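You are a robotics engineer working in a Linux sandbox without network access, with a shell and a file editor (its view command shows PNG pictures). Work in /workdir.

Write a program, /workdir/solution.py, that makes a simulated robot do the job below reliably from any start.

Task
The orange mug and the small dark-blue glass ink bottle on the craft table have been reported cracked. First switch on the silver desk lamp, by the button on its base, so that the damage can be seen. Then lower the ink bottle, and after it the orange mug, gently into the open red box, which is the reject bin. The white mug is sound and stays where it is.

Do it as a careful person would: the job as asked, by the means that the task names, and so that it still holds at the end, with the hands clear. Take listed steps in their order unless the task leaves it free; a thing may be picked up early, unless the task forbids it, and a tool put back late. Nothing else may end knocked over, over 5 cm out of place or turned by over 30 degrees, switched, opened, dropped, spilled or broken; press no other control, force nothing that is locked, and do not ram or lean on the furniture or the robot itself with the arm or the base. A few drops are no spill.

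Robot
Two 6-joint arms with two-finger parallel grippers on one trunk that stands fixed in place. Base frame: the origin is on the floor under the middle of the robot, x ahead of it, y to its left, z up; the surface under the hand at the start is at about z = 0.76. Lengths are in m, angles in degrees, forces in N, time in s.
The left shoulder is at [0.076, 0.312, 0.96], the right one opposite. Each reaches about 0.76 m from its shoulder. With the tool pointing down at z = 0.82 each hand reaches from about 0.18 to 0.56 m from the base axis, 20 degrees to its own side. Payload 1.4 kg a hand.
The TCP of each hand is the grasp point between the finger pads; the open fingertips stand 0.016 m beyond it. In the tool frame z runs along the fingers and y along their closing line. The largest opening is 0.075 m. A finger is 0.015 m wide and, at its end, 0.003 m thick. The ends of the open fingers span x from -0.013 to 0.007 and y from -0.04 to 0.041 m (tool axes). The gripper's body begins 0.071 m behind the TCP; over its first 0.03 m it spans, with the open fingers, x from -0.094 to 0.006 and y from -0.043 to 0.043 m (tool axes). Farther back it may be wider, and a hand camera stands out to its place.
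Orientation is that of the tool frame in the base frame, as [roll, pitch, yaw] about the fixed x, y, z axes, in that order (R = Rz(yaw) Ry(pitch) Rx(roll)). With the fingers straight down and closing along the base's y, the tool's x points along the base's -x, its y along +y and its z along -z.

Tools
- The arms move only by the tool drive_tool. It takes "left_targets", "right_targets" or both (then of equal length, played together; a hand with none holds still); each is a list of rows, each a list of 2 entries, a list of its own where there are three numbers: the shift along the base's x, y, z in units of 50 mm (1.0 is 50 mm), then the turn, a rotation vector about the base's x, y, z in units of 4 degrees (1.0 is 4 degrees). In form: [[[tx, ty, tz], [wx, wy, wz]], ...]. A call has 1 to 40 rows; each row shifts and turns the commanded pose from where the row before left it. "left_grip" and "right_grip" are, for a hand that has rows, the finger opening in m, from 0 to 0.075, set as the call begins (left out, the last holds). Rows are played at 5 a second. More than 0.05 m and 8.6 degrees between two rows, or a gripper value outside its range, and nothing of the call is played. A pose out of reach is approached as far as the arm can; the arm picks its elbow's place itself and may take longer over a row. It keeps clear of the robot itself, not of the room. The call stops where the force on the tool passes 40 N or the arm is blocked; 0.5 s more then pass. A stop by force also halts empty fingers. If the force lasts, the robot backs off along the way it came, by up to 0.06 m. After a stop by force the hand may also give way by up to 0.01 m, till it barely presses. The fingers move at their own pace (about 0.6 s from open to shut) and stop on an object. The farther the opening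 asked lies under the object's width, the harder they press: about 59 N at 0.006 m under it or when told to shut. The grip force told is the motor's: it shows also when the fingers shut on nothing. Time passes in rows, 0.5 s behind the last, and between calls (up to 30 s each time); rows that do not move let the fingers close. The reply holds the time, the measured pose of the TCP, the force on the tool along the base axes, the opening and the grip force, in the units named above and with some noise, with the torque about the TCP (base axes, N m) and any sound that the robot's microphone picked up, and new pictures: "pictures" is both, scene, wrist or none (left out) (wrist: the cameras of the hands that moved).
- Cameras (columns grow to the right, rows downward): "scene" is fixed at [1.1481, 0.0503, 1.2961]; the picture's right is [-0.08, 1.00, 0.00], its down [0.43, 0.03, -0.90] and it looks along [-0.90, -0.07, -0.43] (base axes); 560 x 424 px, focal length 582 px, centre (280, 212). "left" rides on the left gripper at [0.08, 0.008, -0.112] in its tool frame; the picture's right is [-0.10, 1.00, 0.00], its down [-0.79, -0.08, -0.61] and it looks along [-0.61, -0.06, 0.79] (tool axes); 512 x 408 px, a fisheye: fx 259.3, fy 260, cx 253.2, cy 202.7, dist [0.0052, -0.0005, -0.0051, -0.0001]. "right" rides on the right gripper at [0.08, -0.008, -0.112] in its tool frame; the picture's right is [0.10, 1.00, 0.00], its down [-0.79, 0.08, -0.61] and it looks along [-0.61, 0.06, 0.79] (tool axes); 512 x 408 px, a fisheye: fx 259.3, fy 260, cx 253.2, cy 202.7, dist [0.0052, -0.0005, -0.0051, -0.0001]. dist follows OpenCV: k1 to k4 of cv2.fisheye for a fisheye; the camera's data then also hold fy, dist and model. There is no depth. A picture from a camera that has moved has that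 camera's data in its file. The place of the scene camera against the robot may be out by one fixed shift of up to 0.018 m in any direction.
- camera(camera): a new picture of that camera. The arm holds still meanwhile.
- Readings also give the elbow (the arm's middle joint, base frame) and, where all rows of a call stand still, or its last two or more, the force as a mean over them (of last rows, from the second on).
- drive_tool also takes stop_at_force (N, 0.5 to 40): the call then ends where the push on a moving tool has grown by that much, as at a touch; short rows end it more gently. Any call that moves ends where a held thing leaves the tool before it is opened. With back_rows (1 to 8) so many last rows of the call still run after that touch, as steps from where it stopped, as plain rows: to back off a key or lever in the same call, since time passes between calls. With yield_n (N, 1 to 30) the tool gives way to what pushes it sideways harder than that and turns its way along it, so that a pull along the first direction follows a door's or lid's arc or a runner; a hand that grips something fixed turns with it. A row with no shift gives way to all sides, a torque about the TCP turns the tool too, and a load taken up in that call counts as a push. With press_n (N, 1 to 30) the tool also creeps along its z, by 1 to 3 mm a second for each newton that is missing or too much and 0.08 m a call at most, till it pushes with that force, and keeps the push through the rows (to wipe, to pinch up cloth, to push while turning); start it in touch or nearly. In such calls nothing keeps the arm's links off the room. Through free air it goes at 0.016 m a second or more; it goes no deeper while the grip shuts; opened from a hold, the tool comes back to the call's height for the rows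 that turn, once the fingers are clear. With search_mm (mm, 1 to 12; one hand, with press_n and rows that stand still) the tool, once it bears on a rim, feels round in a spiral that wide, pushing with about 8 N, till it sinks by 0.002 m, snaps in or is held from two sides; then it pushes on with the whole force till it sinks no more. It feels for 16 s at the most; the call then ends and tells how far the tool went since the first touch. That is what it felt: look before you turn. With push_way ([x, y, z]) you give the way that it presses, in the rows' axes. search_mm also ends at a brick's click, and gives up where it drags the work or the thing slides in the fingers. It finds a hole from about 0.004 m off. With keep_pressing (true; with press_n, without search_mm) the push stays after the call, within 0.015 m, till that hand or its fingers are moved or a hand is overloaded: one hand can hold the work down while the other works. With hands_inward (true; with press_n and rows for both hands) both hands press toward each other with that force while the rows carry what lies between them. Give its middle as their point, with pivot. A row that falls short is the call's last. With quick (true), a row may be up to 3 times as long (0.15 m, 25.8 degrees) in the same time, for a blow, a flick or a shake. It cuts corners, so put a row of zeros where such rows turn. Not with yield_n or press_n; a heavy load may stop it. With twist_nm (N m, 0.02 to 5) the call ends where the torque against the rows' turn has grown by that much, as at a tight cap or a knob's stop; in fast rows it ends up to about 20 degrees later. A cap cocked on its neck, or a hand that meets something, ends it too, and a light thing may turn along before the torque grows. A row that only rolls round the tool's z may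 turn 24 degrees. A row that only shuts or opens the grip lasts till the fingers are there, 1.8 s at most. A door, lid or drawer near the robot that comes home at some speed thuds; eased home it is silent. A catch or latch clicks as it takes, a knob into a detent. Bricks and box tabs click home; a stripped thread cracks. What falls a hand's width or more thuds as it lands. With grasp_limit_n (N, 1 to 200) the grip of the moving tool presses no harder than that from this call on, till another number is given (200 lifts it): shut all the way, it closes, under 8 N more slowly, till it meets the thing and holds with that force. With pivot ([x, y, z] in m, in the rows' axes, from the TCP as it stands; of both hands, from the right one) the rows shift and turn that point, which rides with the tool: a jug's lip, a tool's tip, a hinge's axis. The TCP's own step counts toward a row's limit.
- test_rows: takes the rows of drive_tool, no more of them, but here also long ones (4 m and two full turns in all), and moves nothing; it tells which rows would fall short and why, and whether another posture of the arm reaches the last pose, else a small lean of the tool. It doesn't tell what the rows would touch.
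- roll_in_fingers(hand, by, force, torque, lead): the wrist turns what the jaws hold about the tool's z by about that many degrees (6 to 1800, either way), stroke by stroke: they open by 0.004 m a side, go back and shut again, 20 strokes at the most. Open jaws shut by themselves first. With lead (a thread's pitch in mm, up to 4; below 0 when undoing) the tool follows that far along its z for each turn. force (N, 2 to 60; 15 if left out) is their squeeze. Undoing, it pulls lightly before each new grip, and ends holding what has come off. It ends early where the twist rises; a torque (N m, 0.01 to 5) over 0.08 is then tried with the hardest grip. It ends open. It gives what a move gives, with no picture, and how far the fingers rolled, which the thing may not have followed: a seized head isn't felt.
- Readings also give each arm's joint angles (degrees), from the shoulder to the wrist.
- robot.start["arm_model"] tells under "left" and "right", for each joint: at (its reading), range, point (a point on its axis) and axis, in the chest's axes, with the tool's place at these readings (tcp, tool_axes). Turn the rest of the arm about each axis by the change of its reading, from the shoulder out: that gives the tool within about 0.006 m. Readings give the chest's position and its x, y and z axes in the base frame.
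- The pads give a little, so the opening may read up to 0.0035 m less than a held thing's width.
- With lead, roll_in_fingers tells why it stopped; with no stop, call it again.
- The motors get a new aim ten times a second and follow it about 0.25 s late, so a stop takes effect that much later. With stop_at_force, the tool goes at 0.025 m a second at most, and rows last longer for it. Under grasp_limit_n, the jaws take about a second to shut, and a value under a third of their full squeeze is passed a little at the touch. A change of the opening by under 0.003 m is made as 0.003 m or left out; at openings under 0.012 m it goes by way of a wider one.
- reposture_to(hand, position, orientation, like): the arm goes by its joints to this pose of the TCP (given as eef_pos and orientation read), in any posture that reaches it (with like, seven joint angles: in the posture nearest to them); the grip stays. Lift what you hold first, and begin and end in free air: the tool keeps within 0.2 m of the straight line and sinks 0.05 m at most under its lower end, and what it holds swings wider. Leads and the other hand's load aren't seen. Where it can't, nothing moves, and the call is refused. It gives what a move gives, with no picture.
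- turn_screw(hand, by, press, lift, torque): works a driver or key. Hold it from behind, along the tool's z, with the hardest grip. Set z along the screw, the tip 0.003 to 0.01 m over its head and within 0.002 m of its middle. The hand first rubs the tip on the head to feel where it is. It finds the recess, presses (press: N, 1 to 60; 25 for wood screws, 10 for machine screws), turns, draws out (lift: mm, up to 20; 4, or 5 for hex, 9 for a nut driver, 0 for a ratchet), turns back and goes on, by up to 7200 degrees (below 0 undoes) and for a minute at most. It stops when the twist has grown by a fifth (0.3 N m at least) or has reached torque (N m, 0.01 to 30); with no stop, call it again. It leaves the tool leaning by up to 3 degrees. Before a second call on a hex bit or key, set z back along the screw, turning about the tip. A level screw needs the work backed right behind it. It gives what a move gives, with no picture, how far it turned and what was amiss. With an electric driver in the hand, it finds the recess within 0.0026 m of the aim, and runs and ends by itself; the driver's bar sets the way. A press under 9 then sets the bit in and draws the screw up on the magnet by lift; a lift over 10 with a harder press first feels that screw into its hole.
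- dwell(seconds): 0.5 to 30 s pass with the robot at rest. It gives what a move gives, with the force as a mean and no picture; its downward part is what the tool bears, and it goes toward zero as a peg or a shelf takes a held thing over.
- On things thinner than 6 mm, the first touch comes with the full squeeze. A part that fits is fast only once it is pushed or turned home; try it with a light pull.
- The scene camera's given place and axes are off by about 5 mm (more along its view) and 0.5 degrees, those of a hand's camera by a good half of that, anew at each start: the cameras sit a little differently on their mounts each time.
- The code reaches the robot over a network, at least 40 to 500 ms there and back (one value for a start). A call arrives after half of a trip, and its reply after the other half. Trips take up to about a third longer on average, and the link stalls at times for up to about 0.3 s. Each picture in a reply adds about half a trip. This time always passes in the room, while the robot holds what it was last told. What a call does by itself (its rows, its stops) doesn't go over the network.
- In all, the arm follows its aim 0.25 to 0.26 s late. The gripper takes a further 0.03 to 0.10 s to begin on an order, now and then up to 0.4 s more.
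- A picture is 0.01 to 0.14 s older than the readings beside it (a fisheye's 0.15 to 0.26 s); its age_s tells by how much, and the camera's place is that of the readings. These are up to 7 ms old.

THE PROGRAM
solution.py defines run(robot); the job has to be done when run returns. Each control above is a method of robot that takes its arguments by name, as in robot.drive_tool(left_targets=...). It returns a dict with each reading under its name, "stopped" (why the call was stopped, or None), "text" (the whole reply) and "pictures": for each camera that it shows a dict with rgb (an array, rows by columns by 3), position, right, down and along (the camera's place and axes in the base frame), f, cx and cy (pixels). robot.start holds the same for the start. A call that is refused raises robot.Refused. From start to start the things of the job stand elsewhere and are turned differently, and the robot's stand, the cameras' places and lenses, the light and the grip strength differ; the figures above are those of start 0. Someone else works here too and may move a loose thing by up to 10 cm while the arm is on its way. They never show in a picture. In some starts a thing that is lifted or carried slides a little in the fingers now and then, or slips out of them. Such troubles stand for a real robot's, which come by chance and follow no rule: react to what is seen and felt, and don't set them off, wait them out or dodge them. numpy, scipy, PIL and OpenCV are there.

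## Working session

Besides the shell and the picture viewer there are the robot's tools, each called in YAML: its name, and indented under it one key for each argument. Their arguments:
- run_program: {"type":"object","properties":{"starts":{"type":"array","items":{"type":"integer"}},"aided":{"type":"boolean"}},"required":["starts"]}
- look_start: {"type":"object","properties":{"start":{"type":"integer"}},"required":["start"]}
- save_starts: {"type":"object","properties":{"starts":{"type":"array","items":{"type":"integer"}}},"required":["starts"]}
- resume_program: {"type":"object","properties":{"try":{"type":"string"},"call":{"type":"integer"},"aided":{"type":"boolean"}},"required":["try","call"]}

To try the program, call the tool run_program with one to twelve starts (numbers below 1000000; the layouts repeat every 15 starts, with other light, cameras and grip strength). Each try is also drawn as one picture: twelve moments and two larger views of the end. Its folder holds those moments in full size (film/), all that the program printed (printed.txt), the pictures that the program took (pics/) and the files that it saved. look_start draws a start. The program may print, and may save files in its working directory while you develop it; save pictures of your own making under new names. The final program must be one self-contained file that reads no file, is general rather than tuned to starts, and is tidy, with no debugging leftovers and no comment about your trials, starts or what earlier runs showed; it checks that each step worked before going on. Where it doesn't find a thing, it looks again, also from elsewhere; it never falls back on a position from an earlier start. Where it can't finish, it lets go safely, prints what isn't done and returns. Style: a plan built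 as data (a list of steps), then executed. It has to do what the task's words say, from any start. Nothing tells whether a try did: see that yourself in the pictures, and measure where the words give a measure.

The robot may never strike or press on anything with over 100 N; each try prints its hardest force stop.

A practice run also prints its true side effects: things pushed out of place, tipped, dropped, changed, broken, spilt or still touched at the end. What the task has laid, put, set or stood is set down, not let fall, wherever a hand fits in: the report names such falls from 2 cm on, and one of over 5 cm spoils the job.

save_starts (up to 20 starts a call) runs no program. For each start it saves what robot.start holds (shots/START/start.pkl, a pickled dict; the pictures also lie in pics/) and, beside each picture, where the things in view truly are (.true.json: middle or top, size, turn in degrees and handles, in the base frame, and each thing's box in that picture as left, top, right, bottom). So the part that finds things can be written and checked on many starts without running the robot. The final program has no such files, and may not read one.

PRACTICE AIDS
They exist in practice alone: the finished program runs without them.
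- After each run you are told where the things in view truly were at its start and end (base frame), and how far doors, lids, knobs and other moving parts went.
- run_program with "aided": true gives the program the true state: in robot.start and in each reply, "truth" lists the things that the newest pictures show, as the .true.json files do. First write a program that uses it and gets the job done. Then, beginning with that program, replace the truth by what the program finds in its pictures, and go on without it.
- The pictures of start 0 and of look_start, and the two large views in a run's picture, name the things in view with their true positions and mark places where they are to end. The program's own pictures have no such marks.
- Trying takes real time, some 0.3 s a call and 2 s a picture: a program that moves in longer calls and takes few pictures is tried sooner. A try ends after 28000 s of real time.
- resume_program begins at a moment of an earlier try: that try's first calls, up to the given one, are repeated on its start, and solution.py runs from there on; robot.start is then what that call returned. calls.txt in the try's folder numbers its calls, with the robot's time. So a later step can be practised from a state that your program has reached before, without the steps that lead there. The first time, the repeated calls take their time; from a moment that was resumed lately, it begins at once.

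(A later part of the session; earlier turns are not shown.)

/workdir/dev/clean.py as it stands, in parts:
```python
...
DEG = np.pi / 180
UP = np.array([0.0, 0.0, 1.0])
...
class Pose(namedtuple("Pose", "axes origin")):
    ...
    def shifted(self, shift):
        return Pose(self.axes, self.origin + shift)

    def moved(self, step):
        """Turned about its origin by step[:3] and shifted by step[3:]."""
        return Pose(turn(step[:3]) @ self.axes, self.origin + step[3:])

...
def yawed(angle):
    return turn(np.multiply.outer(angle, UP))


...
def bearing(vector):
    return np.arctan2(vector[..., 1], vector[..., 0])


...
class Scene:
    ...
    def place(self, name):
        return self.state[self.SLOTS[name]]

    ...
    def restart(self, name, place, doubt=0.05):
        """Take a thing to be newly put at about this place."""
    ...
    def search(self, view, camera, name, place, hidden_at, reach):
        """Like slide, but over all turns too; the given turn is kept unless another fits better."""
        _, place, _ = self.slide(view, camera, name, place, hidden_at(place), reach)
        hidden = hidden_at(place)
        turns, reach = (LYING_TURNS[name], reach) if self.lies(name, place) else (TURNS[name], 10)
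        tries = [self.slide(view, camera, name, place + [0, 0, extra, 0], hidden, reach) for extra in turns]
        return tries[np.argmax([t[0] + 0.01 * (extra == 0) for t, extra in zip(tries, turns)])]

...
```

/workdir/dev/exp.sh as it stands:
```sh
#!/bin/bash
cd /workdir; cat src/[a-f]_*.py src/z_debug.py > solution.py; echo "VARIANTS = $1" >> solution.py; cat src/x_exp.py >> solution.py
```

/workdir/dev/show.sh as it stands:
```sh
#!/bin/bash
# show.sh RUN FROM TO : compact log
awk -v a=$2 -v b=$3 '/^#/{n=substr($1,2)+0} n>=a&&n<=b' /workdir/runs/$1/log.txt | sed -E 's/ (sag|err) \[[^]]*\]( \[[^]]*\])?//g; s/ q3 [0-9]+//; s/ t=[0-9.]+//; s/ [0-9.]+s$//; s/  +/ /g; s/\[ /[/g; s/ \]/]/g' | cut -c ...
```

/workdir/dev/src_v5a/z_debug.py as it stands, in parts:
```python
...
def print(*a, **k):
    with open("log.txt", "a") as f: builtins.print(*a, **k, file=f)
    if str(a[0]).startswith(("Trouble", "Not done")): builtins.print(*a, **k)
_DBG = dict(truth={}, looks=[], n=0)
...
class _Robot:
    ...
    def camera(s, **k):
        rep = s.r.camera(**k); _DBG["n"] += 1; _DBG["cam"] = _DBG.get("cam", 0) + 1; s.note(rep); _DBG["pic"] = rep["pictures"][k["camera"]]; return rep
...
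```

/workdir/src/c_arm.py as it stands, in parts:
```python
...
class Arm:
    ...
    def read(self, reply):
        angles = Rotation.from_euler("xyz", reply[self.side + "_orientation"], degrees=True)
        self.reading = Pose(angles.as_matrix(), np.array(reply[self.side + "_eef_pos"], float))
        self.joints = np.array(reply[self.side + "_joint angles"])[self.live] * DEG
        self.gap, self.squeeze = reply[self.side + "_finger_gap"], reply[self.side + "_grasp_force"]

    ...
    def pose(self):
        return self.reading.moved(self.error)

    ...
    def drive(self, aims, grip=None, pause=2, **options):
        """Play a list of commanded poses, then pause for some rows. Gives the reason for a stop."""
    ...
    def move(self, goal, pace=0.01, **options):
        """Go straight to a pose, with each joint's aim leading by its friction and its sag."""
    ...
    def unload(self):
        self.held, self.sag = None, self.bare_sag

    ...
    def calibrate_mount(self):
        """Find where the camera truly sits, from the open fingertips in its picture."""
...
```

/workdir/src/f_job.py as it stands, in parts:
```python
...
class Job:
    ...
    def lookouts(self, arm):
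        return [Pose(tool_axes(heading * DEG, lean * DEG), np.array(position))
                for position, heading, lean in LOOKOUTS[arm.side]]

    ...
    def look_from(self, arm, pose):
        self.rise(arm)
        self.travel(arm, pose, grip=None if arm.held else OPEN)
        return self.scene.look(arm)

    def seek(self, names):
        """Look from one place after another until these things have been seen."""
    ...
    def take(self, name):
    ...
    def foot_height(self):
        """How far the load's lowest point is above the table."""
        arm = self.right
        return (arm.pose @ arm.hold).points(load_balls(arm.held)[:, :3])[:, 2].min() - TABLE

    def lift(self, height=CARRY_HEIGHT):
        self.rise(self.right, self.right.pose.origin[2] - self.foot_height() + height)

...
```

View /workdir/runs/031_start302/film.png

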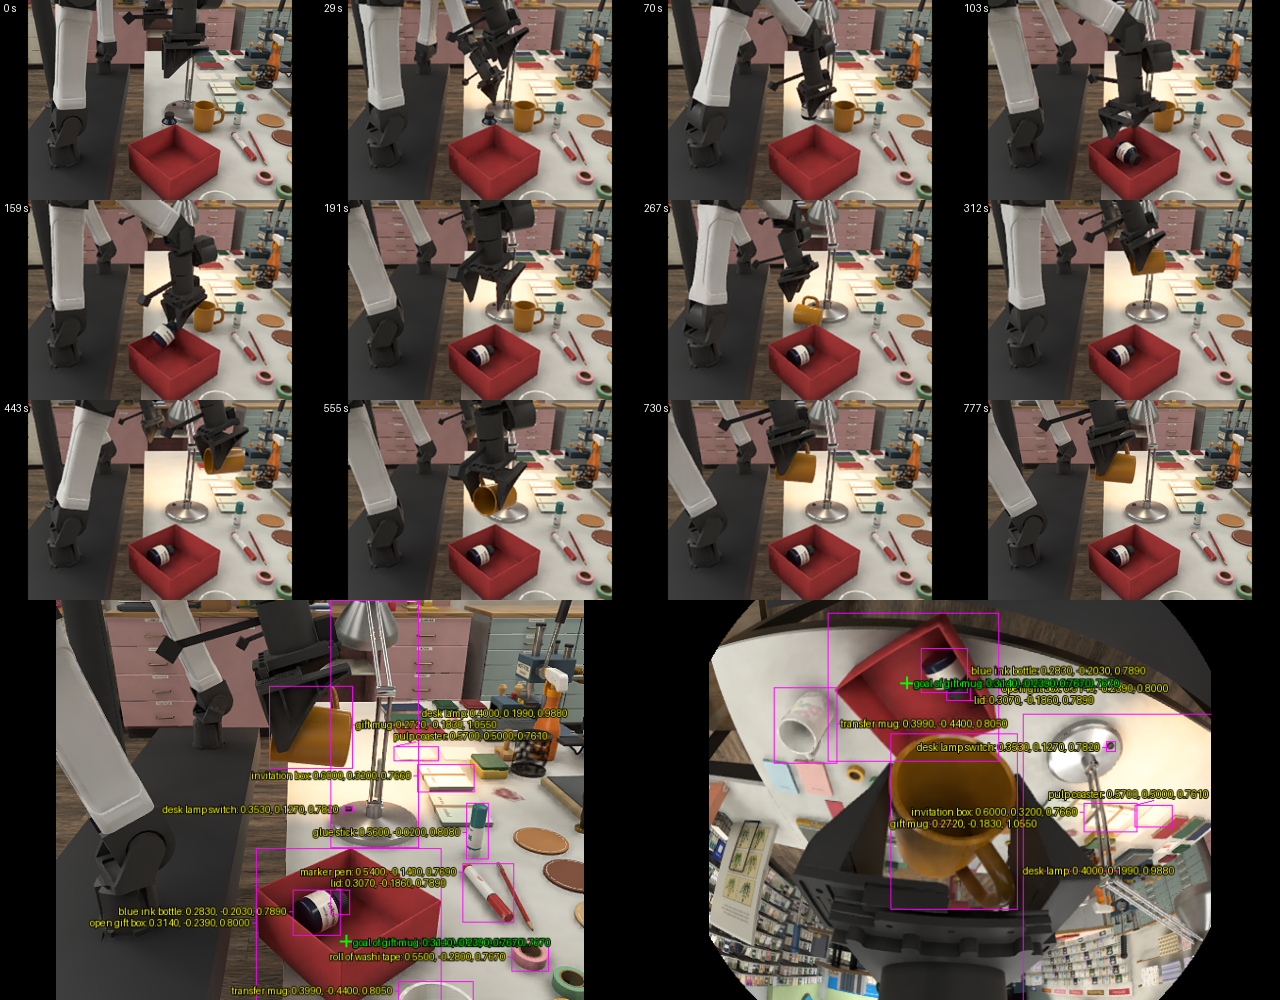

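```bash
cd /workdir && python3 - <<'E'
import glob,re,os
n={'bottle':0,'mug':0}; ev=[]
for d in sorted(glob.glob('runs/*')):
    if d[5:8]=='030': continue
    f=d+'/log.txt' if os.path.exists(d+'/log.txt') else d+'/printed.txt'
    if not os.path.exists(f): continue
    L=open(f).read().split('\n'); t='\n'.join(L)
    if re.search(r'grip<.*gap 0\.0(49|5[012])',t): n['bottle']+=1
    if re.search(r'grip<.*gap 0\.00[5-9]',t): n['mug']+=1
    for i,l in enumerate(L):
        m=re.search(r'Trouble.*the (\w+) (slipped|slid)',l)
        if m and not any('SABOTAGE' in x for x in L[max(0,i-12):i]):
            p=[x for x in L[max(0,i-3):i] if ' at [' in x][-1]
            ev.append((d[5:],m[1],m[2],re.search(r' r (\S+) at (\[[^]]*\])',p).groups()))
print(n)
for e in ev: print(*e)
E
dev/show.sh 031_start302 116 140 170 | grep -v "travel<home"
```

```text
{'bottle': 103, 'mug': 97}
012_start9 bottle slipped ('move<rise<take', '[0.369 0.002 0.867]')
014_start203 bottle slipped ('move<rise<take', '[0.371 0.053 0.884]')
014_start208 bottle slipped ('move<rise<take', '[0.369 0.007 0.87 ]')
014_start208 bottle slipped ('move<rise<take', '[0.368 0.006 0.892]')
016_start300 bottle slipped ('move<rise<lift', '[0.392 0.011 0.86 ]')
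019_start311 bottle slipped ('move<rise<lift', '[ 0.386 -0.093  0.896]')
023_start203 mug slipped ('move<rise<lift', '[0.511 0.051 0.881]')
023_start300 mug slipped ('move<rise<lift', '[0.557 0.021 0.912]')
023_start311 mug slipped ('move<rise<lift', '[ 0.476 -0.089  0.92 ]')
024_start315 mug slipped ('move<rise<lift', '[ 0.486 -0.018  0.946]')
024_start320 bottle slid ('move<rise<lift', '[ 0.32  -0.042  0.847]')
024_start320 bottle slipped ('move<rise<lift', '[ 0.32  -0.041  0.901]')
026_start306 mug slid ('move<descend<_descend', '[ 0.475 -0.297  0.855]')
026_start306 mug slid ('move<travel<home_in', '[ 0.43  -0.305  0.928]')
027_start301 mug slipped ('move<rise<_rise', '[ 0.5   -0.008  0.899]')
029_start302 mug slipped ('move<rise<_rise', '[ 0.344 -0.007  0.847]')
029_start302 mug slid ('push<set_down<stand_up', '[ 0.345 -0.016  0.845]')
029_start302 mug slipped ('move<travel<home_in', '[ 0.331 -0.238  0.972]')
029_start303 bottle slipped ('move<rise<_rise', '[0.365 0.052 0.885]')
031_start302 bottle slipped ('move<travel<home_in', '[ 0.269 -0.238  0.914]')
031_start306 bottle slipped ('move<rise<_rise', '[ 0.419 -0.056  0.899]')
031_start309 mug slipped ('move<rise<_rise', '[ 0.545 -0.037  0.871]')
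#116 r _pick<put_in_box<run at [0.445 -0.052 0.937] gap 0.0 sq 36.3 F [3.8, 2.3, 0.4] 
#118 r report_slip<drive<_d at [0.445 -0.052 0.937] gap 0.0 sq 36.2 F [3.6, 2.4, -0.5] 
#118 r _pick<put_in_box<run at [0.445 -0.052 0.937] gap 0.0 sq 36.2 F [3.6, 2.4, -0.5] ?
Trouble (lower the orange mug into the red box): the mug slipped out of the fingers
#119 r move<travel<look_from at [0.23 -0.191 1.054] off [-0.1 -1.3 3.5] 0.7deg gap 0.075 sq 0.1 F [1.0, 2.1, 1.5] 
#120 LOOK r bottle(11,3,-0)TILT91.0LIES[294. -200. 35.] box(5,-1,-0) mug(-0,-8,-89)TILT89.0LIES[326. 11. -24.] TRULYMOVED mug [-96. 46.] 57deg
 plan [0.345 0.003 0.8] heading -24 lean 18 room -4
 plan [0.345 0.003 0.8] heading -24 lean 18 room -4
#121 r move<travel<look_from at [0.319 -0.023 0.9] off [1.7 3.6 -0.6] 0.4deg gap 0.075 sq 0.0 F [-2.1, -3.4, -0.5] 
#122 LOOK r box(6,-0,-0) mug(-2,-7,94)TILT89.0LIES[324. 12. 159.]
 plan [0.293 0.024 0.8] heading -21 lean 18 room 4
 plan [0.293 0.024 0.8] heading -21 lean 18 room 4
#124 LOOK r box(6,-0,0) mug(-2,-7,93)TILT89.0LIES[324. 12. 158.]
 plan [0.293 0.024 0.8] heading -22 lean 18 room 4
#125 r move<settle<home_in at [0.294 0.029 0.858] off [0.8 4.7 2.6] 0.7deg gap 0.075 sq 0.0 F [-2.9, -3.4, 0.1] 
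#126 r move<settle<home_in at [0.296 0.029 0.857] off [2.7 4.7 1.8] 1.2deg gap 0.075 sq 0.1 F [1.3, 3.3, 0.0] 
#127 r move<settle<home_in at [0.295 0.028 0.857] off [2.2 4.2 1.7] 1.2deg gap 0.075 sq 0.1 F [1.3, 2.1, 0.4] 
#128 LOOK r box(6,-1,0) mug(-3,-10,93)TILT89.0LIES[325. 12. 156.] TRULYMOVED mug [2. 3.] -2deg
 plan [0.295 0.026 0.8] heading -24 lean 18 room 3
#129 r move<descend<_descend at [0.297 0.034 0.846] off [3.7 6.5 3.9] 1.9deg gap 0.075 sq 0.0 F [0.0, 0.2, 2.9] 
#130 r move<descend<_descend at [0.293 0.026 0.827] off [-1.2 -0.7 -1.7] 0.2deg gap 0.075 sq 0.1 F [-2.4, -3.2, 1.3] 
#131 r move<descend<_descend at [0.294 0.027 0.821] off [-0.6 0.5 6.6] 0.4deg gap 0.075 sq 0.0 F [-2.2, -2.8, 3.5] 
#132 r move<descend<_descend at [0.293 0.024 0.797] off [-1.5 -1.4 -3.5] 0.7deg gap 0.075 sq 0.1 F [0.3, 1.4, 2.9] 
#133 r move<settle<take at [0.294 0.024 0.797] off [-0.6 -1.7 -3.7] 0.5deg gap 0.075 sq 0.1 F [0.1, 3.4, -0.4] 
#134 r move<settle<take at [0.295 0.023 0.798] off [0.1 -2.4 -2.5] 0.7deg gap 0.075 sq 0.0 F [0.3, 1.2, -1.9] 
#135 LOOK r box(5,1,1) mug(-4,-1,98)TILT89.0LIES[326. 10. 156.] TRULYMOVED mug [2. -11.] -5deg
#136 r grip<_g<take at [0.293 0.027 0.799] gap 0.073 sq 10.6 F [0.2, 2.2, -0.6] 
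 TRUE before release box [314. -239. 760.] tilt 0.0 mug [330. 11. 765.] tilt 89.0 bottle [283. -203. 755.] tilt 91.0
#138 r grip<_g<take at [0.293 0.027 0.799] gap 0.073 sq 10.7 F [0.9, 2.9, -1.5] 
 TRUE after box [314. -239. 760.] tilt 0.0 mug [330. 11. 765.] tilt 89.0 bottle [283. -203. 755.] tilt 91.0
Trouble (lower the orange mug into the red box): the fingers did not close on the mug
#140 r move<rise<_rise at [0.29 0.023 0.899] off [-4.1 -5.7 -11.2] 2.6deg gap 0.073 sq 9.9 F [1.5, -0.2, -4.4] 
```

```bash
cd /workdir && cat > src/x_exp.py <<'E'


# ---- experiment: how the bottle lands when my own grip is loosened (development only)
def _true():
    _DBG["robot"].camera(camera="scene"); t = _DBG["truth"]["blue ink bottle"]; l = _DBG["truth"]["lid"]
    c = np.array(t["centre"]); return c, np.array(l["centre"]) - c, t["tilt"]
def run(robot):
    _DBG["robot"] = _Robot(robot); job = Job(_DBG["robot"]); arm = job.right
    r = np.random.default_rng(int(abs(np.sum(robot.start["right_force"]) * 7 + np.sum(robot.start["left_force"]) + np.sum(robot.start["left_eef_pos"])) * 1e4))
    arm.calibrate_mount(); job.seek(["bottle", "mug", "box"])
    job.scene.restart("lamp", np.r_[job.scene.place("bottle")[:2] + [0.08, 0.137], 147.4 * DEG, 0], 0.01)
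    home = _true()[0]
    for k in range(5):
        tilt, toward = VARIANTS[r.integers(len(VARIANTS))]
        try:
            job.take("bottle"); job.lift(0.025)
            goal = arm.pose.moved(np.r_[np.cross(UP, yawed(toward * DEG)[:, 0]) * tilt * DEG, 0, 0, 0]); drop = r.uniform(0.06, 0.09)
            arm.move(goal.shifted((drop - job.foot_height()) * UP))
            c0, ax, t0 = _true()
            arm.unload(); arm.drive([], grip=arm.gap + 0.004, pause=8)
            arm.move(arm.pose.shifted(0.03 * UP)); job.look_from(arm, job.lookouts(arm)[0])
            c, _, t1 = _true()
            builtins.print(f"V{tilt} h{drop * 100:.0f} true {t0}@{bearing(ax) / DEG:.0f} -> {((c - c0)[:2] * 1000).round(0)} z{c[2]:.2f} tilt {t1}")
            if t1 > 20 or np.linalg.norm(c - home) > 0.04: return
            job.scene.restart("bottle", np.r_[c[:2], 0, 0])
        except Trouble as e:
            builtins.print("trouble", e); return
E
dev/exp.sh "[(7,205),(16,205)]"; diff dev/src_v4/e_plan.py src/e_plan.py | head -90
```

```text
8,9c8,9
< # `rolls` are turns of the whole grip about the thing's axis.
< Grip = namedtuple("Grip", "opening along aside height headings leans hover gaps rolls", defaults=[[0]])
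---
> # `rolls` are turns of the whole grip about the thing's axis. A lying thing is taken lightly by its top.
> Grip = namedtuple("Grip", "opening along aside height headings leans hover gaps squeeze rolls", defaults=[[0]])
10a11
> ENDWISE, ROLLS = [0, np.pi], np.arange(-30, 31, 6) * DEG
12,18c13,17
<     ("bottle", False): [Grip(OPEN, 0, 0, 0.026, ROUND, STEEP, 0.06, (0.044, 0.057)),
<                         Grip(0.063, 0, 0, 0.026, ROUND * 2, STEEP, 0.06, (0.044, 0.057))],
<     ("bottle", True): [Grip(0.066, -0.011, 0, 0.018, [0, np.pi], STEEP, 0.055, (0.044, 0.057)),
<                        Grip(OPEN, 0, 0, 0.025, [np.pi / 2, -np.pi / 2], STEEP, 0.05, (0.062, 0.073))],
<     ("mug", False): [Grip(0.038, 0, 0.029, 0.069, ROUND, SLANTED, 0.045, (0.002, 0.022))],
<     ("mug", True): [Grip(OPEN, 0, 0, 0.034, [0, np.pi], np.union1d(STEEP, SLANTED), 0.055, (0.06, 0.073),
<                          np.arange(-32, 33, 8) * DEG)],
---
>     ("bottle", False): [Grip(OPEN, 0, 0, 0.026, ROUND, STEEP, 0.06, (0.044, 0.057), 20),
>                         Grip(0.063, 0, 0, 0.026, ROUND * 2, STEEP, 0.06, (0.044, 0.057), 20)],
>     ("bottle", True): [Grip(0.046, 0.031, 0, 0.0255, ENDWISE, STEEP, 0.05, (0.026, 0.036), 3, ROLLS)],
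>     ("mug", False): [Grip(0.038, 0, 0.029, 0.069, ROUND, SLANTED, 0.045, (0.002, 0.022), 60)],
>     ("mug", True): [Grip(OPEN, 0.027, 0, 0.034, ENDWISE, np.union1d(STEEP, SLANTED), 0.055, (0.06, 0.073), 6, ROLLS)],
20,21d18
< LYING_ROLLS = {"bottle": [-14, 0, 14], "mug": [-14, 0, 16, 32]}  # to lean the hand off a wall of the box
< SQUEEZE = {"bottle": 20, "mug": 60}
104c101
<             solids = {"lamp": ["lamp"], "mug": ["handle"] * (not scene.lies(name))}.get(name, [])
---
>             solids = {"lamp": ["lamp"], "mug": ["handle"]}.get(name, [])
142c139
<     merit = -0.006 * np.abs(wrapped(headings - outward)) - 0.015 * leans - 0.02 * np.abs(rolls)
---
>     merit = -0.006 * np.abs(wrapped(headings - outward)) - 0.015 * leans - 0.06 * np.abs(rolls)
154,166d150
< def load_spot(scene, arm):
<     """The frame that the load would rest on, in the tool's frame."""
<     return arm.hold @ scene.posture(arm.held).inverse()
< 
< 
< def levelled(scene, arm):
<     """The tool's pose, at heading 0, relative to the spot that its load rests level on."""
<     spot = load_spot(scene, arm)
<     axes = turn(np.cross((arm.pose @ spot).axes[:, 2], UP)) @ arm.pose.axes
<     axes = yawed(-bearing(np.cross(axes[:, 1], UP))) @ axes
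<     return Pose(axes, -axes @ spot.origin)
< 
< 
168c152
<     """Where to set the load down in the box; the bottle leaves as much room as it can for the mug."""
---
>     """Where to stand the load in the box; the bottle leaves as much room as it can for the mug."""
174,179c158,161
<     feet = box.points(np.c_[options[:, :2], np.full(len(options), BOX_WALL)])
<     poses = Pose(yawed(arm.outward(box.origin) + turns), feet) @ levelled(scene, arm)
<     rolls = LYING_ROLLS[arm.held] if scene.lies(arm.held) else [0]
<     loads = [poses @ arm.hold @ Pose(yawed(roll * DEG), np.zeros(3)) for roll in rolls]
<     loads = Pose(*map(np.concatenate, zip(*loads)))
<     merit, enough = -0.002 * (np.abs(turns) + np.abs(rolls)[:, None] * DEG).ravel(), 0.016
---
>     tool = arm.hold.inverse()
>     yaws = arm.outward(box.origin) + turns - heading_of(tool)
>     loads = Pose(yawed(yaws), box.points(np.c_[options[:, :2], np.full(len(options), BOX_WALL)]))
>     merit, enough = -0.002 * np.abs(turns), 0.016
183c165
<     return best_pose(scene, arm, loads @ arm.hold.inverse(), release_gap(arm), 0.04, merit, enough=enough)
---
>     return best_pose(scene, arm, loads @ tool, release_gap(arm), 0.04, merit, enough=enough)
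```

run_program:
  starts: [330,331,332,333,334,335,336,337,339,340,341,342]
  aided: true

```text
start 330: the program ran to its end; ended at 33 s after 23 calls; force stops 0; side effects: ink bottle was dropped, not set down; blue ink bottle was let fall 8 cm into its place; picture: runs/032_start330/film.png
truly, at the start (base frame, m): desk lamp switch middle [0.453, 0.227, 0.782], slid to -0.0 (shut 0.0, open 0.002); blue ink bottle middle [0.42, 0.06, 0.794], turned -90.0 degrees; open gift box middle [0.466, -0.138, 0.8], turned 173.0 degrees; gift mug middle [0.523, 0.052, 0.805], turned -167.0 degrees; transfer mug middle [0.499, -0.34, 0.805], turned 0.0 degrees; lid middle [0.42, 0.06, 0.823], turned -90.0 degrees; roll of washi tape middle [0.65, -0.28, 0.767], turned -90.0 degrees; desk lamp middle [0.5, 0.299, 0.988], turned -180.0 degrees; roll of washi tape middle [0.65, -0.18, 0.767], turned -90.0 degrees; roll of washi tape middle [0.68, -0.23, 0.767], turned -90.0 degrees; memo pad middle [0.69, -0.4, 0.764], turned -91.0 degrees; marker pen middle [0.64, -0.04, 0.769], turned -82.0 degrees; memo pad middle [0.7, -0.51, 0.764], turned -94.0 degrees; pencil middle [0.685, -0.04, 0.764], turned -95.0 degrees; glue stick middle [0.66, 0.08, 0.808], turned -90.0 degrees
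truly, at the end (base frame, m): desk lamp switch middle [0.453, 0.227, 0.782], slid to -0.0 (shut 0.0, open 0.002); blue ink bottle middle [0.46, 0.098, 0.785], turned -106.0 degrees; open gift box middle [0.466, -0.138, 0.8], turned 173.0 degrees; gift mug middle [0.526, 0.049, 0.805], turned -159.0 degrees; desk lamp middle [0.5, 0.299, 0.988], turned 180.0 degrees; lid middle [0.488, 0.088, 0.785], turned -106.0 degrees; transfer mug middle [0.499, -0.34, 0.805], turned 0.0 degrees; glue stick middle [0.66, 0.08, 0.808], turned -90.0 degrees
truly, parts that move: desk lamp switch slides from 0 (shut) to 2 (open) mm: -0 at the start, -0 to -0 on the way, -0 at the end
V7 h9 true 5@180 -> [48. 47.] z0.79 tilt 91

start 331: the program ran to its end; ended at 35 s after 23 calls; force stops 0; side effects: ink bottle was dropped, not set down; blue ink bottle was let fall 5 cm into its place; picture: runs/032_start331/film.png
truly, at the start (base frame, m): desk lamp switch middle [0.403, 0.177, 0.782], slid to -0.0 (shut 0.0, open 0.002); blue ink bottle middle [0.37, 0.01, 0.794], turned -90.0 degrees; open gift box middle [0.432, -0.226, 0.8], turned 176.0 degrees; gift mug middle [0.509, 0.03, 0.805], turned 0.0 degrees; desk lamp middle [0.45, 0.249, 0.988], turned 180.0 degrees; lid middle [0.37, 0.01, 0.823], turned -90.0 degrees; transfer mug middle [0.449, -0.39, 0.805], turned 0.0 degrees; invitation box middle [0.635, 0.2, 0.766], turned -93.0 degrees; marker pen middle [0.59, -0.09, 0.769], turned -82.0 degrees; glue stick middle [0.61, 0.03, 0.808], turned -90.0 degrees
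truly, at the end (base frame, m): desk lamp switch middle [0.403, 0.177, 0.782], slid to -0.0 (shut 0.0, open 0.002); blue ink bottle middle [0.415, 0.017, 0.785], turned -77.0 degrees; open gift box middle [0.432, -0.226, 0.8], turned 176.0 degrees; gift mug middle [0.512, 0.031, 0.805], turned -1.0 degrees; desk lamp middle [0.45, 0.249, 0.988], turned 180.0 degrees; lid middle [0.444, 0.024, 0.785], turned -77.0 degrees; transfer mug middle [0.449, -0.39, 0.805], turned 0.0 degrees; invitation box middle [0.635, 0.2, 0.766], turned -93.0 degrees; glue stick middle [0.61, 0.03, 0.808], turned -90.0 degrees
truly, parts that move: desk lamp switch slides from 0 (shut) to 2 (open) mm: -0 at the start, -0 to -0 on the way, -0 at the end
V16 h7 true 14@-157 -> [50. 13.] z0.79 tilt 91

start 332: the program ran to its end; ended at 35 s after 23 calls; force stops 0; side effects: ink bottle was dropped, not set down; blue ink bottle was let fall 4 cm into its place; picture: runs/032_start332/film.png
truly, at the start (base frame, m): desk lamp switch middle [0.353, 0.127, 0.782], slid to -0.0 (shut 0.0, open 0.002); blue ink bottle middle [0.32, -0.04, 0.794], turned -90.0 degrees; open gift box middle [0.314, -0.239, 0.8], turned -53.0 degrees; gift mug middle [0.459, -0.02, 0.805], turned 0.0 degrees; lid middle [0.32, -0.04, 0.823], turned -90.0 degrees; transfer mug middle [0.399, -0.44, 0.805], turned 0.0 degrees; roll of washi tape middle [0.55, -0.28, 0.767], turned -90.0 degrees; marker pen middle [0.54, -0.14, 0.769], turned -82.0 degrees; roll of washi tape middle [0.55, -0.38, 0.767], turned -90.0 degrees; desk lamp middle [0.4, 0.199, 0.988], turned 180.0 degrees; roll of washi tape middle [0.58, -0.33, 0.767], turned -90.0 degrees; pencil middle [0.585,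 -0.14, 0.764], turned -95.0 degrees; glue stick middle [0.56, -0.02, 0.808], turned -90.0 degrees; pulp coaster middle [0.57, 0.5, 0.761], turned -90.0 degrees
truly, at the end (base frame, m): desk lamp switch middle [0.353, 0.127, 0.782], slid to -0.0 (shut 0.0, open 0.002); blue ink bottle middle [0.334, -0.074, 0.785], turned 63.0 degrees; open gift box middle [0.314, -0.239, 0.8], turned -53.0 degrees; gift mug middle [0.463, -0.019, 0.805], turned 0.0 degrees; lid middle [0.36, -0.089, 0.785], turned 63.0 degrees; transfer mug middle [0.399, -0.44, 0.805], turned 0.0 degrees; desk lamp middle [0.4, 0.199, 0.988], turned 180.0 degrees; marker pen middle [0.54, -0.14, 0.769], turned -82.0 degrees; pulp coaster middle [0.57, 0.5, 0.761], turned -90.0 degrees; roll of washi tape middle [0.55, -0.28, 0.767], turned -90.0 degrees; glue stick middle [0.56, -0.02, 0.808], turned -90.0 degrees
truly, parts that move: desk lamp switch slides from 0 (shut) to 2 (open) mm: -0 at the start, -0 to -0 on the way, -0 at the end
V7 h7 true 5@180 -> [ 19. -25.] z0.79 tilt 91

start 333: the program ran to its end; ended at 36 s after 22 calls; force stops 0; side effects: ink bottle was dropped, not set down; picture: runs/032_start333/film.png
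truly, at the start (base frame, m): desk lamp switch middle [0.403, 0.227, 0.782], slid to -0.0 (shut 0.0, open 0.002); blue ink bottle middle [0.37, 0.06, 0.794], turned -90.0 degrees; open gift box middle [0.354, -0.178, 0.8], turned -7.0 degrees; gift mug middle [0.488, 0.023, 0.805], turned 89.0 degrees; lid middle [0.37, 0.06, 0.823], turned -90.0 degrees; desk lamp middle [0.45, 0.299, 0.988], turned -180.0 degrees; transfer mug middle [0.449, -0.34, 0.805], turned 0.0 degrees; marker pen middle [0.59, -0.04, 0.769], turned -82.0 degrees; roll of washi tape middle [0.6, -0.18, 0.767], turned -90.0 degrees
truly, at the end (base frame, m): desk lamp switch middle [0.403, 0.227, 0.782], slid to -0.0 (shut 0.0, open 0.002); blue ink bottle middle [0.439, 0.092, 0.785], turned -100.0 degrees; open gift box middle [0.354, -0.178, 0.8], turned -7.0 degrees; gift mug middle [0.489, 0.023, 0.805], turned 87.0 degrees; desk lamp middle [0.45, 0.299, 0.988], turned -180.0 degrees; transfer mug middle [0.449, -0.34, 0.805], turned 0.0 degrees
truly, parts that move: desk lamp switch slides from 0 (shut) to 2 (open) mm: -0 at the start, -0 to -0 on the way, -0 at the end
V16 h9 true 14@-157 -> [75. 38.] z0.79 tilt 91

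start 334: the program ran to its end; ended at 41 s after 23 calls; force stops 0; side effects: ink bottle was dropped, not set down; blue ink bottle was let fall 6 cm into its place; picture: runs/032_start334/film.png
truly, at the start (base frame, m): desk lamp switch middle [0.453, 0.227, 0.782], slid to -0.0 (shut 0.0, open 0.002); blue ink bottle middle [0.42, 0.06, 0.794], turned -90.0 degrees; open gift box middle [0.455, -0.15, 0.8], turned 43.0 degrees; gift mug middle [0.559, 0.08, 0.805], turned 0.0 degrees; lid middle [0.42, 0.06, 0.823], turned -90.0 degrees; desk lamp middle [0.5, 0.299, 0.988], turned 180.0 degrees; transfer mug middle [0.499, -0.34, 0.805], turned 0.0 degrees; glue stick middle [0.66, 0.08, 0.808], turned -90.0 degrees
truly, at the end (base frame, m): desk lamp switch middle [0.453, 0.227, 0.782], slid to -0.0 (shut 0.0, open 0.002); blue ink bottle middle [0.461, 0.074, 0.785], turned -67.0 degrees; open gift box middle [0.455, -0.15, 0.8], turned 43.0 degrees; gift mug middle [0.564, 0.081, 0.805], turned -1.0 degrees; desk lamp middle [0.5, 0.299, 0.988], turned 180.0 degrees; lid middle [0.488, 0.085, 0.784], turned -67.0 degrees; transfer mug middle [0.499, -0.34, 0.805], turned 0.0 degrees; glue stick middle [0.66, 0.08, 0.808], turned -90.0 degrees
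truly, parts that move: desk lamp switch slides from 0 (shut) to 2 (open) mm: -0 at the start, -0 to -0 on the way, -0 at the end
V7 h8 true 5@180 -> [47. 22.] z0.79 tilt 91

start 335: the program ran to its end; ended at 18 s after 16 calls; force stops 0; side effects: none; picture: runs/032_start335/film.png
truly, at the start (base frame, m): desk lamp switch middle [0.353, 0.127, 0.782], slid to -0.0 (shut 0.0, open 0.002); blue ink bottle middle [0.32, -0.04, 0.794], turned -90.0 degrees; open gift box middle [0.304, -0.175, 0.8], turned 3.0 degrees; gift mug middle [0.459, -0.02, 0.805], turned 0.0 degrees; desk lamp middle [0.4, 0.199, 0.988], turned 180.0 degrees; lid middle [0.32, -0.04, 0.823], turned -90.0 degrees; marker pen middle [0.54, -0.14, 0.769], turned -82.0 degrees; glue stick middle [0.56, -0.02, 0.808], turned -90.0 degrees; transfer mug middle [0.399, -0.44, 0.805], turned 0.0 degrees; roll of washi tape middle [0.55, -0.28, 0.767], turned -90.0 degrees; pencil middle [0.585, -0.14, 0.764], turned -95.0 degrees; roll of washi tape middle [0.58, -0.33, 0.767], turned -90.0 degrees; roll of washi tape middle [0.55, -0.38, 0.767], turned -90.0 degrees; invitation box middle [0.585, 0.15, 0.766], turned -93.0 degrees
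truly, at the end (base frame, m): desk lamp switch middle [0.353, 0.127, 0.782], slid to -0.0 (shut 0.0, open 0.002); blue ink bottle middle [0.32, -0.04, 0.794], turned -90.0 degrees; open gift box middle [0.304, -0.175, 0.8], turned 3.0 degrees; gift mug middle [0.459, -0.02, 0.805], turned 0.0 degrees; lid middle [0.32, -0.04, 0.823], turned -90.0 degrees; desk lamp middle [0.4, 0.199, 0.988], turned 180.0 degrees; glue stick middle [0.56, -0.02, 0.808], turned -90.0 degrees; marker pen middle [0.54, -0.14, 0.769], turned -82.0 degrees; pencil middle [0.585, -0.14, 0.764], turned -95.0 degrees; roll of washi tape middle [0.55, -0.28, 0.767], turned -90.0 degrees; invitation box middle [0.585, 0.15, 0.766], turned -93.0 degrees; transfer mug middle [0.399, -0.44, 0.805], turned 0.0 degrees; roll of washi tape middle [0.58, -0.33, 0.767], turned -90.0 degrees; roll of washi tape middle [0.55, -0.38, 0.767], turned -90.0 degrees; leather coaster middle [0.705, -0.095, 0.762], turned -90.0 degrees; leather coaster middle [0.7, 0.02, 0.762], turned -90.0 degrees
truly, parts that move: desk lamp switch slides from 0 (shut) to 2 (open) mm: -0 at the start, -0 to -0 on the way, -0 at the end
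trouble the hand does not come to rest over the bottle

start 336: the program ran to its end; ended at 25 s after 15 calls; force stops 0; side effects: none; picture: runs/032_start336/film.png
truly, at the start (base frame, m): desk lamp switch middle [0.453, 0.127, 0.782], slid to -0.0 (shut 0.0, open 0.002); blue ink bottle middle [0.42, -0.04, 0.794], turned -90.0 degrees; open gift box middle [0.482, -0.229, 0.8], turned 112.0 degrees; gift mug middle [0.559, -0.02, 0.805], turned 0.0 degrees; lid middle [0.42, -0.04, 0.823], turned -90.0 degrees; desk lamp middle [0.5, 0.199, 0.988], turned 180.0 degrees; transfer mug middle [0.499, -0.44, 0.805], turned 0.0 degrees; marker pen middle [0.64, -0.14, 0.769], turned -82.0 degrees
truly, at the end (base frame, m): desk lamp switch middle [0.453, 0.127, 0.782], slid to -0.0 (shut 0.0, open 0.002); blue ink bottle middle [0.469, -0.01, 0.787], turned -61.0 degrees; open gift box middle [0.482, -0.229, 0.8], turned 112.0 degrees; gift mug middle [0.559, -0.02, 0.805], turned 0.0 degrees; lid middle [0.495, 0.005, 0.788], turned -61.0 degrees; desk lamp middle [0.5, 0.199, 0.988], turned 180.0 degrees; glue stick middle [0.66, -0.02, 0.808], turned -90.0 degrees; marker pen middle [0.64, -0.14, 0.769], turned -82.0 degrees; pencil middle [0.685, -0.14, 0.764], turned -95.0 degrees; roll of washi tape middle [0.65, -0.28, 0.767], turned -90.0 degrees; invitation box middle [0.685, 0.15, 0.766], turned -93.0 degrees; roll of washi tape middle [0.68, -0.33, 0.767], turned -90.0 degrees; transfer mug middle [0.499, -0.44, 0.805], turned 0.0 degrees; leather coaster middle [0.8, 0.02, 0.762], turned -90.0 degrees; leather coaster middle [0.805, -0.095, 0.762], turned -90.0 degrees; roll of washi tape middle [0.65, -0.38, 0.767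], turned -90.0 degrees
truly, parts that move: desk lamp switch slides from 0 (shut) to 2 (open) mm: -0 at the start, -0 to -0 on the way, -0 at the end
trouble the bottle slipped out of the fingers

start 337: the program ran to its end; ended at 34 s after 23 calls; force stops 0; side effects: ink bottle was dropped, not set down; picture: runs/032_start337/film.png
truly, at the start (base frame, m): desk lamp switch middle [0.503, 0.177, 0.782], slid to -0.0 (shut 0.0, open 0.002); blue ink bottle middle [0.47, 0.01, 0.794], turned -90.0 degrees; open gift box middle [0.466, -0.188, 0.8], turned -125.0 degrees; gift mug middle [0.609, 0.03, 0.805], turned 0.0 degrees; desk lamp middle [0.55, 0.249, 0.988], turned 180.0 degrees; lid middle [0.47, 0.01, 0.823], turned -90.0 degrees
truly, at the end (base frame, m): desk lamp switch middle [0.503, 0.177, 0.782], slid to -0.0 (shut 0.0, open 0.002); blue ink bottle middle [0.512, 0.014, 0.785], turned -78.0 degrees; open gift box middle [0.466, -0.188, 0.8], turned -125.0 degrees; gift mug middle [0.611, 0.03, 0.805], turned 0.0 degrees; desk lamp middle [0.55, 0.249, 0.988], turned 180.0 degrees; lid middle [0.541, 0.021, 0.785], turned -78.0 degrees; transfer mug middle [0.549, -0.39, 0.805], turned 0.0 degrees
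truly, parts that move: desk lamp switch slides from 0 (shut) to 2 (open) mm: -0 at the start, -0 to -0 on the way, -0 at the end
V16 h7 true 15@-164 -> [49. 12.] z0.79 tilt 91

start 339: the program ran to its end; ended at 35 s after 22 calls; force stops 0; side effects: ink bottle was dropped, not set down; picture: runs/032_start339/film.png
truly, at the start (base frame, m): desk lamp switch middle [0.403, 0.177, 0.782], slid to -0.0 (shut 0.0, open 0.002); blue ink bottle middle [0.37, 0.01, 0.794], turned -90.0 degrees; open gift box middle [0.423, -0.184, 0.8], turned -21.0 degrees; gift mug middle [0.509, 0.03, 0.805], turned 0.0 degrees; lid middle [0.37, 0.01, 0.823], turned -90.0 degrees; desk lamp middle [0.45, 0.249, 0.988], turned 180.0 degrees; transfer mug middle [0.449, -0.39, 0.805], turned 0.0 degrees; marker pen middle [0.59, -0.09, 0.769], turned -82.0 degrees; roll of washi tape middle [0.6, -0.23, 0.767], turned -90.0 degrees; glue stick middle [0.61, 0.03, 0.808], turned -90.0 degrees; roll of washi tape middle [0.6, -0.33, 0.767], turned -90.0 degrees; pencil middle [0.635, -0.09, 0.764], turned -95.0 degrees; roll of washi tape middle [0.63, -0.28, 0.767], turned -90.0 degrees
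truly, at the end (base frame, m): desk lamp switch middle [0.403, 0.177, 0.782], slid to -0.0 (shut 0.0, open 0.002); blue ink bottle middle [0.424, 0.046, 0.788], turned -64.0 degrees; open gift box middle [0.423, -0.184, 0.8], turned -21.0 degrees; gift mug middle [0.509, 0.03, 0.805], turned 0.0 degrees; desk lamp middle [0.45, 0.249, 0.988], turned 180.0 degrees; transfer mug middle [0.449, -0.39, 0.805], turned 0.0 degrees; lid middle [0.45, 0.061, 0.791], turned -64.0 degrees
truly, parts that move: desk lamp switch slides from 0 (shut) to 2 (open) mm: -0 at the start, -0 to -0 on the way, -0 at the end
V16 h8 true 14@-153 -> [61. 42.] z0.79 tilt 85

start 340: the program ran to its end; ended at 36 s after 24 calls; force stops 0; side effects: ink bottle was dropped, not set down; blue ink bottle was let fall 6 cm into its place; picture: runs/032_start340/film.png
truly, at the start (base frame, m): desk lamp switch middle [0.403, 0.227, 0.782], slid to -0.0 (shut 0.0, open 0.002); blue ink bottle middle [0.37, 0.06, 0.794], turned -90.0 degrees; open gift box middle [0.351, -0.155, 0.8], turned -10.0 degrees; gift mug middle [0.509, 0.08, 0.805], turned 0.0 degrees; transfer mug middle [0.449, -0.34, 0.805], turned 0.0 degrees; roll of washi tape middle [0.6, -0.28, 0.767], turned -90.0 degrees; roll of washi tape middle [0.6, -0.18, 0.767], turned -90.0 degrees; roll of washi tape middle [0.63, -0.23, 0.767], turned -90.0 degrees; memo pad middle [0.64, -0.4, 0.764], turned -91.0 degrees; desk lamp middle [0.45, 0.299, 0.988], turned -180.0 degrees; marker pen middle [0.59, -0.04, 0.769], turned -82.0 degrees; memo pad middle [0.65, -0.51, 0.764], turned -94.0 degrees; lid middle [0.37, 0.06, 0.823], turned -90.0 degrees; pencil middle [0.635, -0.04, 0.764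], turned -95.0 degrees; wooden gift tag middle [0.78, -0.3, 0.762], turned -94.0 degrees; wooden gift tag middle [0.78, -0.37, 0.762], turned -90.0 degrees
truly, at the end (base frame, m): desk lamp switch middle [0.403, 0.227, 0.782], slid to -0.0 (shut 0.0, open 0.002); blue ink bottle middle [0.413, 0.056, 0.785], turned -57.0 degrees; open gift box middle [0.351, -0.155, 0.8], turned -10.0 degrees; gift mug middle [0.515, 0.081, 0.805], turned -2.0 degrees; desk lamp middle [0.45, 0.299, 0.988], turned -180.0 degrees; transfer mug middle [0.449, -0.34, 0.805], turned 0.0 degrees; lid middle [0.438, 0.072, 0.785], turned -57.0 degrees
truly, parts that move: desk lamp switch slides from 0 (shut) to 2 (open) mm: -0 at the start, -0 to -0 on the way, -0 at the end
V7 h7 true 6@180 -> [46.  3.] z0.79 tilt 91

start 341: the program ran to its end; ended at 34 s after 20 calls; force stops 0; side effects: ink bottle was dropped, not set down; picture: runs/032_start341/film.png
truly, at the start (base frame, m): desk lamp switch middle [0.403, 0.127, 0.782], slid to -0.0 (shut 0.0, open 0.002); blue ink bottle middle [0.37, -0.04, 0.794], turned -90.0 degrees; open gift box middle [0.438, -0.261, 0.8], turned 105.0 degrees; gift mug middle [0.489, -0.059, 0.805], turned -27.0 degrees; desk lamp middle [0.45, 0.199, 0.988], turned 180.0 degrees; lid middle [0.37, -0.04, 0.823], turned -90.0 degrees; transfer mug middle [0.449, -0.44, 0.805], turned 0.0 degrees; invitation box middle [0.635, 0.15, 0.766], turned -93.0 degrees; roll of washi tape middle [0.6, -0.28, 0.767], turned -90.0 degrees; invitation box middle [0.65, 0.32, 0.766], turned -91.0 degrees; marker pen middle [0.59, -0.14, 0.769], turned -82.0 degrees; roll of washi tape middle [0.6, -0.38, 0.767], turned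 -90.0 degrees; roll of washi tape middle [0.63, -0.33, 0.767], turned -90.0 degrees; glue stick middle [0.61, -0.02, 0.808], turned -90.0 degrees; pencil middle [0.635, -0.14, 0.764], turned -95.0 degrees; pulp coaster middle [0.62, 0.5, 0.761], turned -90.0 degrees
truly, at the end (base frame, m): desk lamp switch middle [0.403, 0.127, 0.782], slid to -0.0 (shut 0.0, open 0.002); blue ink bottle middle [0.425, -0.006, 0.785], turned -82.0 degrees; open gift box middle [0.438, -0.261, 0.8], turned 105.0 degrees; gift mug middle [0.489, -0.059, 0.805], turned -27.0 degrees; desk lamp middle [0.45, 0.199, 0.988], turned 180.0 degrees; lid middle [0.455, -0.003, 0.784], turned -82.0 degrees; invitation box middle [0.635, 0.15, 0.766], turned -93.0 degrees; invitation box middle [0.65, 0.32, 0.766], turned -91.0 degrees; transfer mug middle [0.449, -0.44, 0.805], turned 0.0 degrees; glue stick middle [0.61, -0.02, 0.808], turned -90.0 degrees; pulp coaster middle [0.62, 0.5, 0.761], turned -90.0 degrees
truly, parts that move: desk lamp switch slides from 0 (shut) to 2 (open) mm: -0 at the start, -0 to -0 on the way, -0 at the end
V16 h8 true 14@-157 -> [60. 43.] z0.79 tilt 91

start 342: the program ran to its end; ended at 43 s after 23 calls; force stops 0; side effects: ink bottle was dropped, not set down; picture: runs/032_start342/film.png
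truly, at the start (base frame, m): desk lamp switch middle [0.453, 0.227, 0.782], slid to -0.0 (shut 0.0, open 0.002); blue ink bottle middle [0.42, 0.06, 0.794], turned -90.0 degrees; open gift box middle [0.439, -0.145, 0.8], turned 55.0 degrees; gift mug middle [0.525, 0.028, 0.805], turned -5.0 degrees; lid middle [0.42, 0.06, 0.823], turned -90.0 degrees; desk lamp middle [0.5, 0.299, 0.988], turned 180.0 degrees; transfer mug middle [0.499, -0.34, 0.805], turned 0.0 degrees
truly, at the end (base frame, m): desk lamp switch middle [0.453, 0.227, 0.782], slid to -0.0 (shut 0.0, open 0.002); blue ink bottle middle [0.461, 0.081, 0.785], turned -79.0 degrees; open gift box middle [0.439, -0.145, 0.8], turned 55.0 degrees; gift mug middle [0.525, 0.028, 0.805], turned -5.0 degrees; desk lamp middle [0.5, 0.299, 0.988], turned 180.0 degrees; transfer mug middle [0.499, -0.34, 0.805], turned 0.0 degrees
truly, parts that move: desk lamp switch slides from 0 (shut) to 2 (open) mm: -0 at the start, -0 to -0 on the way, -0 at the end
V16 h8 true 14@-153 -> [49. 29.] z0.79 tilt 91
```

```bash
cd /workdir && dev/show.sh 032_start335 1 20 150; cat dev/fake.py | head -40
```

```text
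#2 r move<travel<look_from at [0.23 -0.19 1.049] off [0.2 0.3 -0.8] 0.5deg gap 0.075 sq 0.1 F [1.7, 0.5, 3.4] 
#3 LOOK r bottle(-12,21,0) box(-1,16,5) mug(-12,32,60)
 plan [0.309 -0.025 0.793] heading 96 lean 14 room 20
 plan [0.308 -0.025 0.793] heading 86 lean 10 room 20
 plan [0.309 -0.025 0.793] heading 96 lean 14 room 20
#5 r move<travel<home_in at [0.282 -0.055 0.901] off [0. -0.4 2.7] 1.0deg gap 0.075 sq 0.0 F [-1.6, -2.8, -0.9] 
#6 LOOK r bottle(-9,14,0) box(-2,11,4) mug(-10,21,4)
 plan [0.311 -0.031 0.793] heading 96 lean 10 room 20
#7 r move<settle<home_in at [0.279 -0.061 0.899] off [-32.1 -29.8 46.2] 3.6deg gap 0.075 sq 0.0 F [-0.3, -1.8, 0.3] hand out of reach right hand out o
#8 r move<travel<home_in at [0.279 -0.061 0.899] off [-4.8 -0.5 1.2] 3.6deg gap 0.075 sq 0.0 F [-1.6, -1.9, 0.1] hand out of reach right hand out of r
#9 LOOK r bottle(-10,12,0) box(-2,10,4) mug(-11,19,4)
 plan [0.311 -0.034 0.793] heading 96 lean 10 room 22
#10 r move<settle<home_in at [0.279 -0.061 0.899] off [-32.1 -27.6 45.4] 3.3deg gap 0.075 sq 0.1 F [-1.1, -1.3, 0.1] hand out of reach right hand out 
#11 r move<travel<home_in at [0.279 -0.061 0.899] off [-4.7 1.6 0.4] 3.3deg gap 0.075 sq 0.1 F [-1.8, -1.6, -0.5] hand out of reach right hand out of 
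#12 LOOK r bottle(-10,11,-0) box(-2,10,4) mug(-12,18,4)
 plan [0.311 -0.034 0.793] heading 96 lean 10 room 22
#13 r move<settle<home_in at [0.278 -0.061 0.898] off [-32.2 -27.1 45.2] 3.3deg gap 0.075 sq 0.0 F [-0.1, -0.9, -0.6] hand out of reach right hand out
#14 r move<travel<home_in at [0.278 -0.061 0.898] off [-4.8 2.1 0.2] 3.3deg gap 0.075 sq 0.0 F [-1.0, -1.5, -0.8] hand out of reach right hand out of 
#15 LOOK r bottle(-10,11,-0) box(-2,9,4) mug(-12,18,4)
 plan [0.311 -0.034 0.793] heading 96 lean 10 room 22
#16 r move<settle<home_in at [0.279 -0.061 0.898] off [-31.8 -26.7 44.9] 3.2deg gap 0.075 sq 0.0 F [-1.4, -2.9, -0.3] hand out of reach right hand out
import sys,pickle,numpy as np
sys.path.insert(0,'/workdir/dev')
from clean import *
class Fake:
    class Refused(Exception): pass
    def __init__(s,n): s.start=pickle.load(open(f'/workdir/shots/{n}/start.pkl','rb'))
    def camera(s,camera): return {'pictures':{camera:s.start['pictures'][camera]},'text':''}
def true_scene(n):
    from common import truth
    T=truth(n); sc=Scene()
    for nm,k in(("box","open gift box"),("mug","gift mug"),("bottle","blue ink bottle")):
        t=T[k]; a=t['yaw']*DEG; c=np.array(t['centre'])
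        if nm=='mug': c=c-0.0195*np.array([np.cos(a),np.sin(a),0])
        sc.restart(nm,np.r_[c[:2],a,0])
    a=T['desk lamp']['yaw']*DEG+np.arctan2(-0.03,0.047); b=np.array(T['desk lamp switch']['centre']); sc.restart('lamp',np.r_[(b-yawed(a)@BUTTON)[:2],a,0]); return sc
def desc(p): return f"{p.origin.round(3)} h{bearing(np.cross(p.axes[:,1],UP))/DEG:.0f} l{np.arccos(-p.axes[2,2])/DEG:.0f}"
def put(arm,p): arm.joints=arm.solve(p,30)[0]; arm.reading=arm.command=p
```

```bash
cd /workdir && grep "^#7 \|^#5 " runs/032_start335/log.txt | cut -c1-420; grep -c "out of reach" runs/0[12]*/log.txt runs/031*/log.txt | grep -v ":0"; sed -n 5,9p runs/032_start335/calls.txt | cut -c1-300; cat dev/t_plan.py | head -40
```

```text
#5 t=8.3 r move<travel<home_in at [ 0.282 -0.055  0.901] off [ 0.  -0.4  2.7] 1.0deg gap 0.075 sq 0.0 F [-1.6, -2.8, -0.9] q3 111 sag [-0.1 -0.  -0. ]  
#7 t=10.2 r move<settle<home_in at [ 0.279 -0.061  0.899] off [-32.1 -29.8  46.2] 3.6deg gap 0.075 sq 0.0 F [-0.3, -1.8, 0.3] q3 111 sag [ 0.1 -0.1  0. ]  hand out of reach right hand out of reach, approached as far as the arm can: row 3 (row 3: the arm would meet the other arm; short by 0.00
runs/016_start300/log.txt:1
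runs/016_start301/log.txt:1
runs/016_start303/log.txt:21
runs/016_start304/log.txt:1
runs/019_start309/log.txt:1
runs/022_start317/log.txt:1
runs/022_start318/log.txt:1
runs/022_start319/log.txt:1
runs/022_start321/log.txt:2
runs/024_start312/log.txt:1
runs/024_start315/log.txt:2
runs/024_start316/log.txt:2
runs/024_start319/log.txt:41
runs/024_start321/log.txt:3
runs/026_start306/log.txt:2
runs/027_start301/log.txt:1
runs/029_start306/log.txt:66
5 8.3 s drive_tool
6 8.5 s camera
7 10.2 s drive_tool
8 11.3 s drive_tool
9 11.5 s camera
from fake import *
import time
for n in [0,1,2,3,4,5,6,7,23,9,10,11,12,13,14]:
    f=Fake(n); j=Job(f); sc=true_scene(n); t0=time.time(); out=[]
    p,room=choose_press(sc,j.left); out.append(f"press {desc(p)} {room*1000:.0f} via {len(choose_route(sc,j.left,p.shifted(0.12*UP-0.1*yawed(j.left.outward(p.origin))[:,0])))}")
    a=j.right; put(a,Pose(tool_axes(.2,.4),np.array([.33,-.08,1.03])))
    for nm in('bottle','mug'):
        p,room=choose_grasp(sc,a,nm,choose_grip(sc,a,nm)[0]); put(a,p); out.append(f"{nm} h{desc(p).split(' h')[1]} q3={a.joints[2]/DEG:.0f} {room*1000:.0f}")
        a.held,a.hold,a.gap=nm,p.inverse()@sc.pose(nm),{'bottle':.051,'mug':.011}[nm]; sc.known.discard(nm)
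        p,room=choose_spot(sc,a); put(a,p); q=p@a.hold; out.append(f"-> h{desc(p).split(' h')[1]} {(sc.pose('box').inverse().point(q.origin)[:2]*1000).round(0)} {room*1000:.0f}")
        sc.restart(nm,np.r_[q.origin[:2],bearing(q.axes[:,0]),0]); a.held=None
    print(n,' | '.join(out),f'{time.time()-t0:.1f}s')
```

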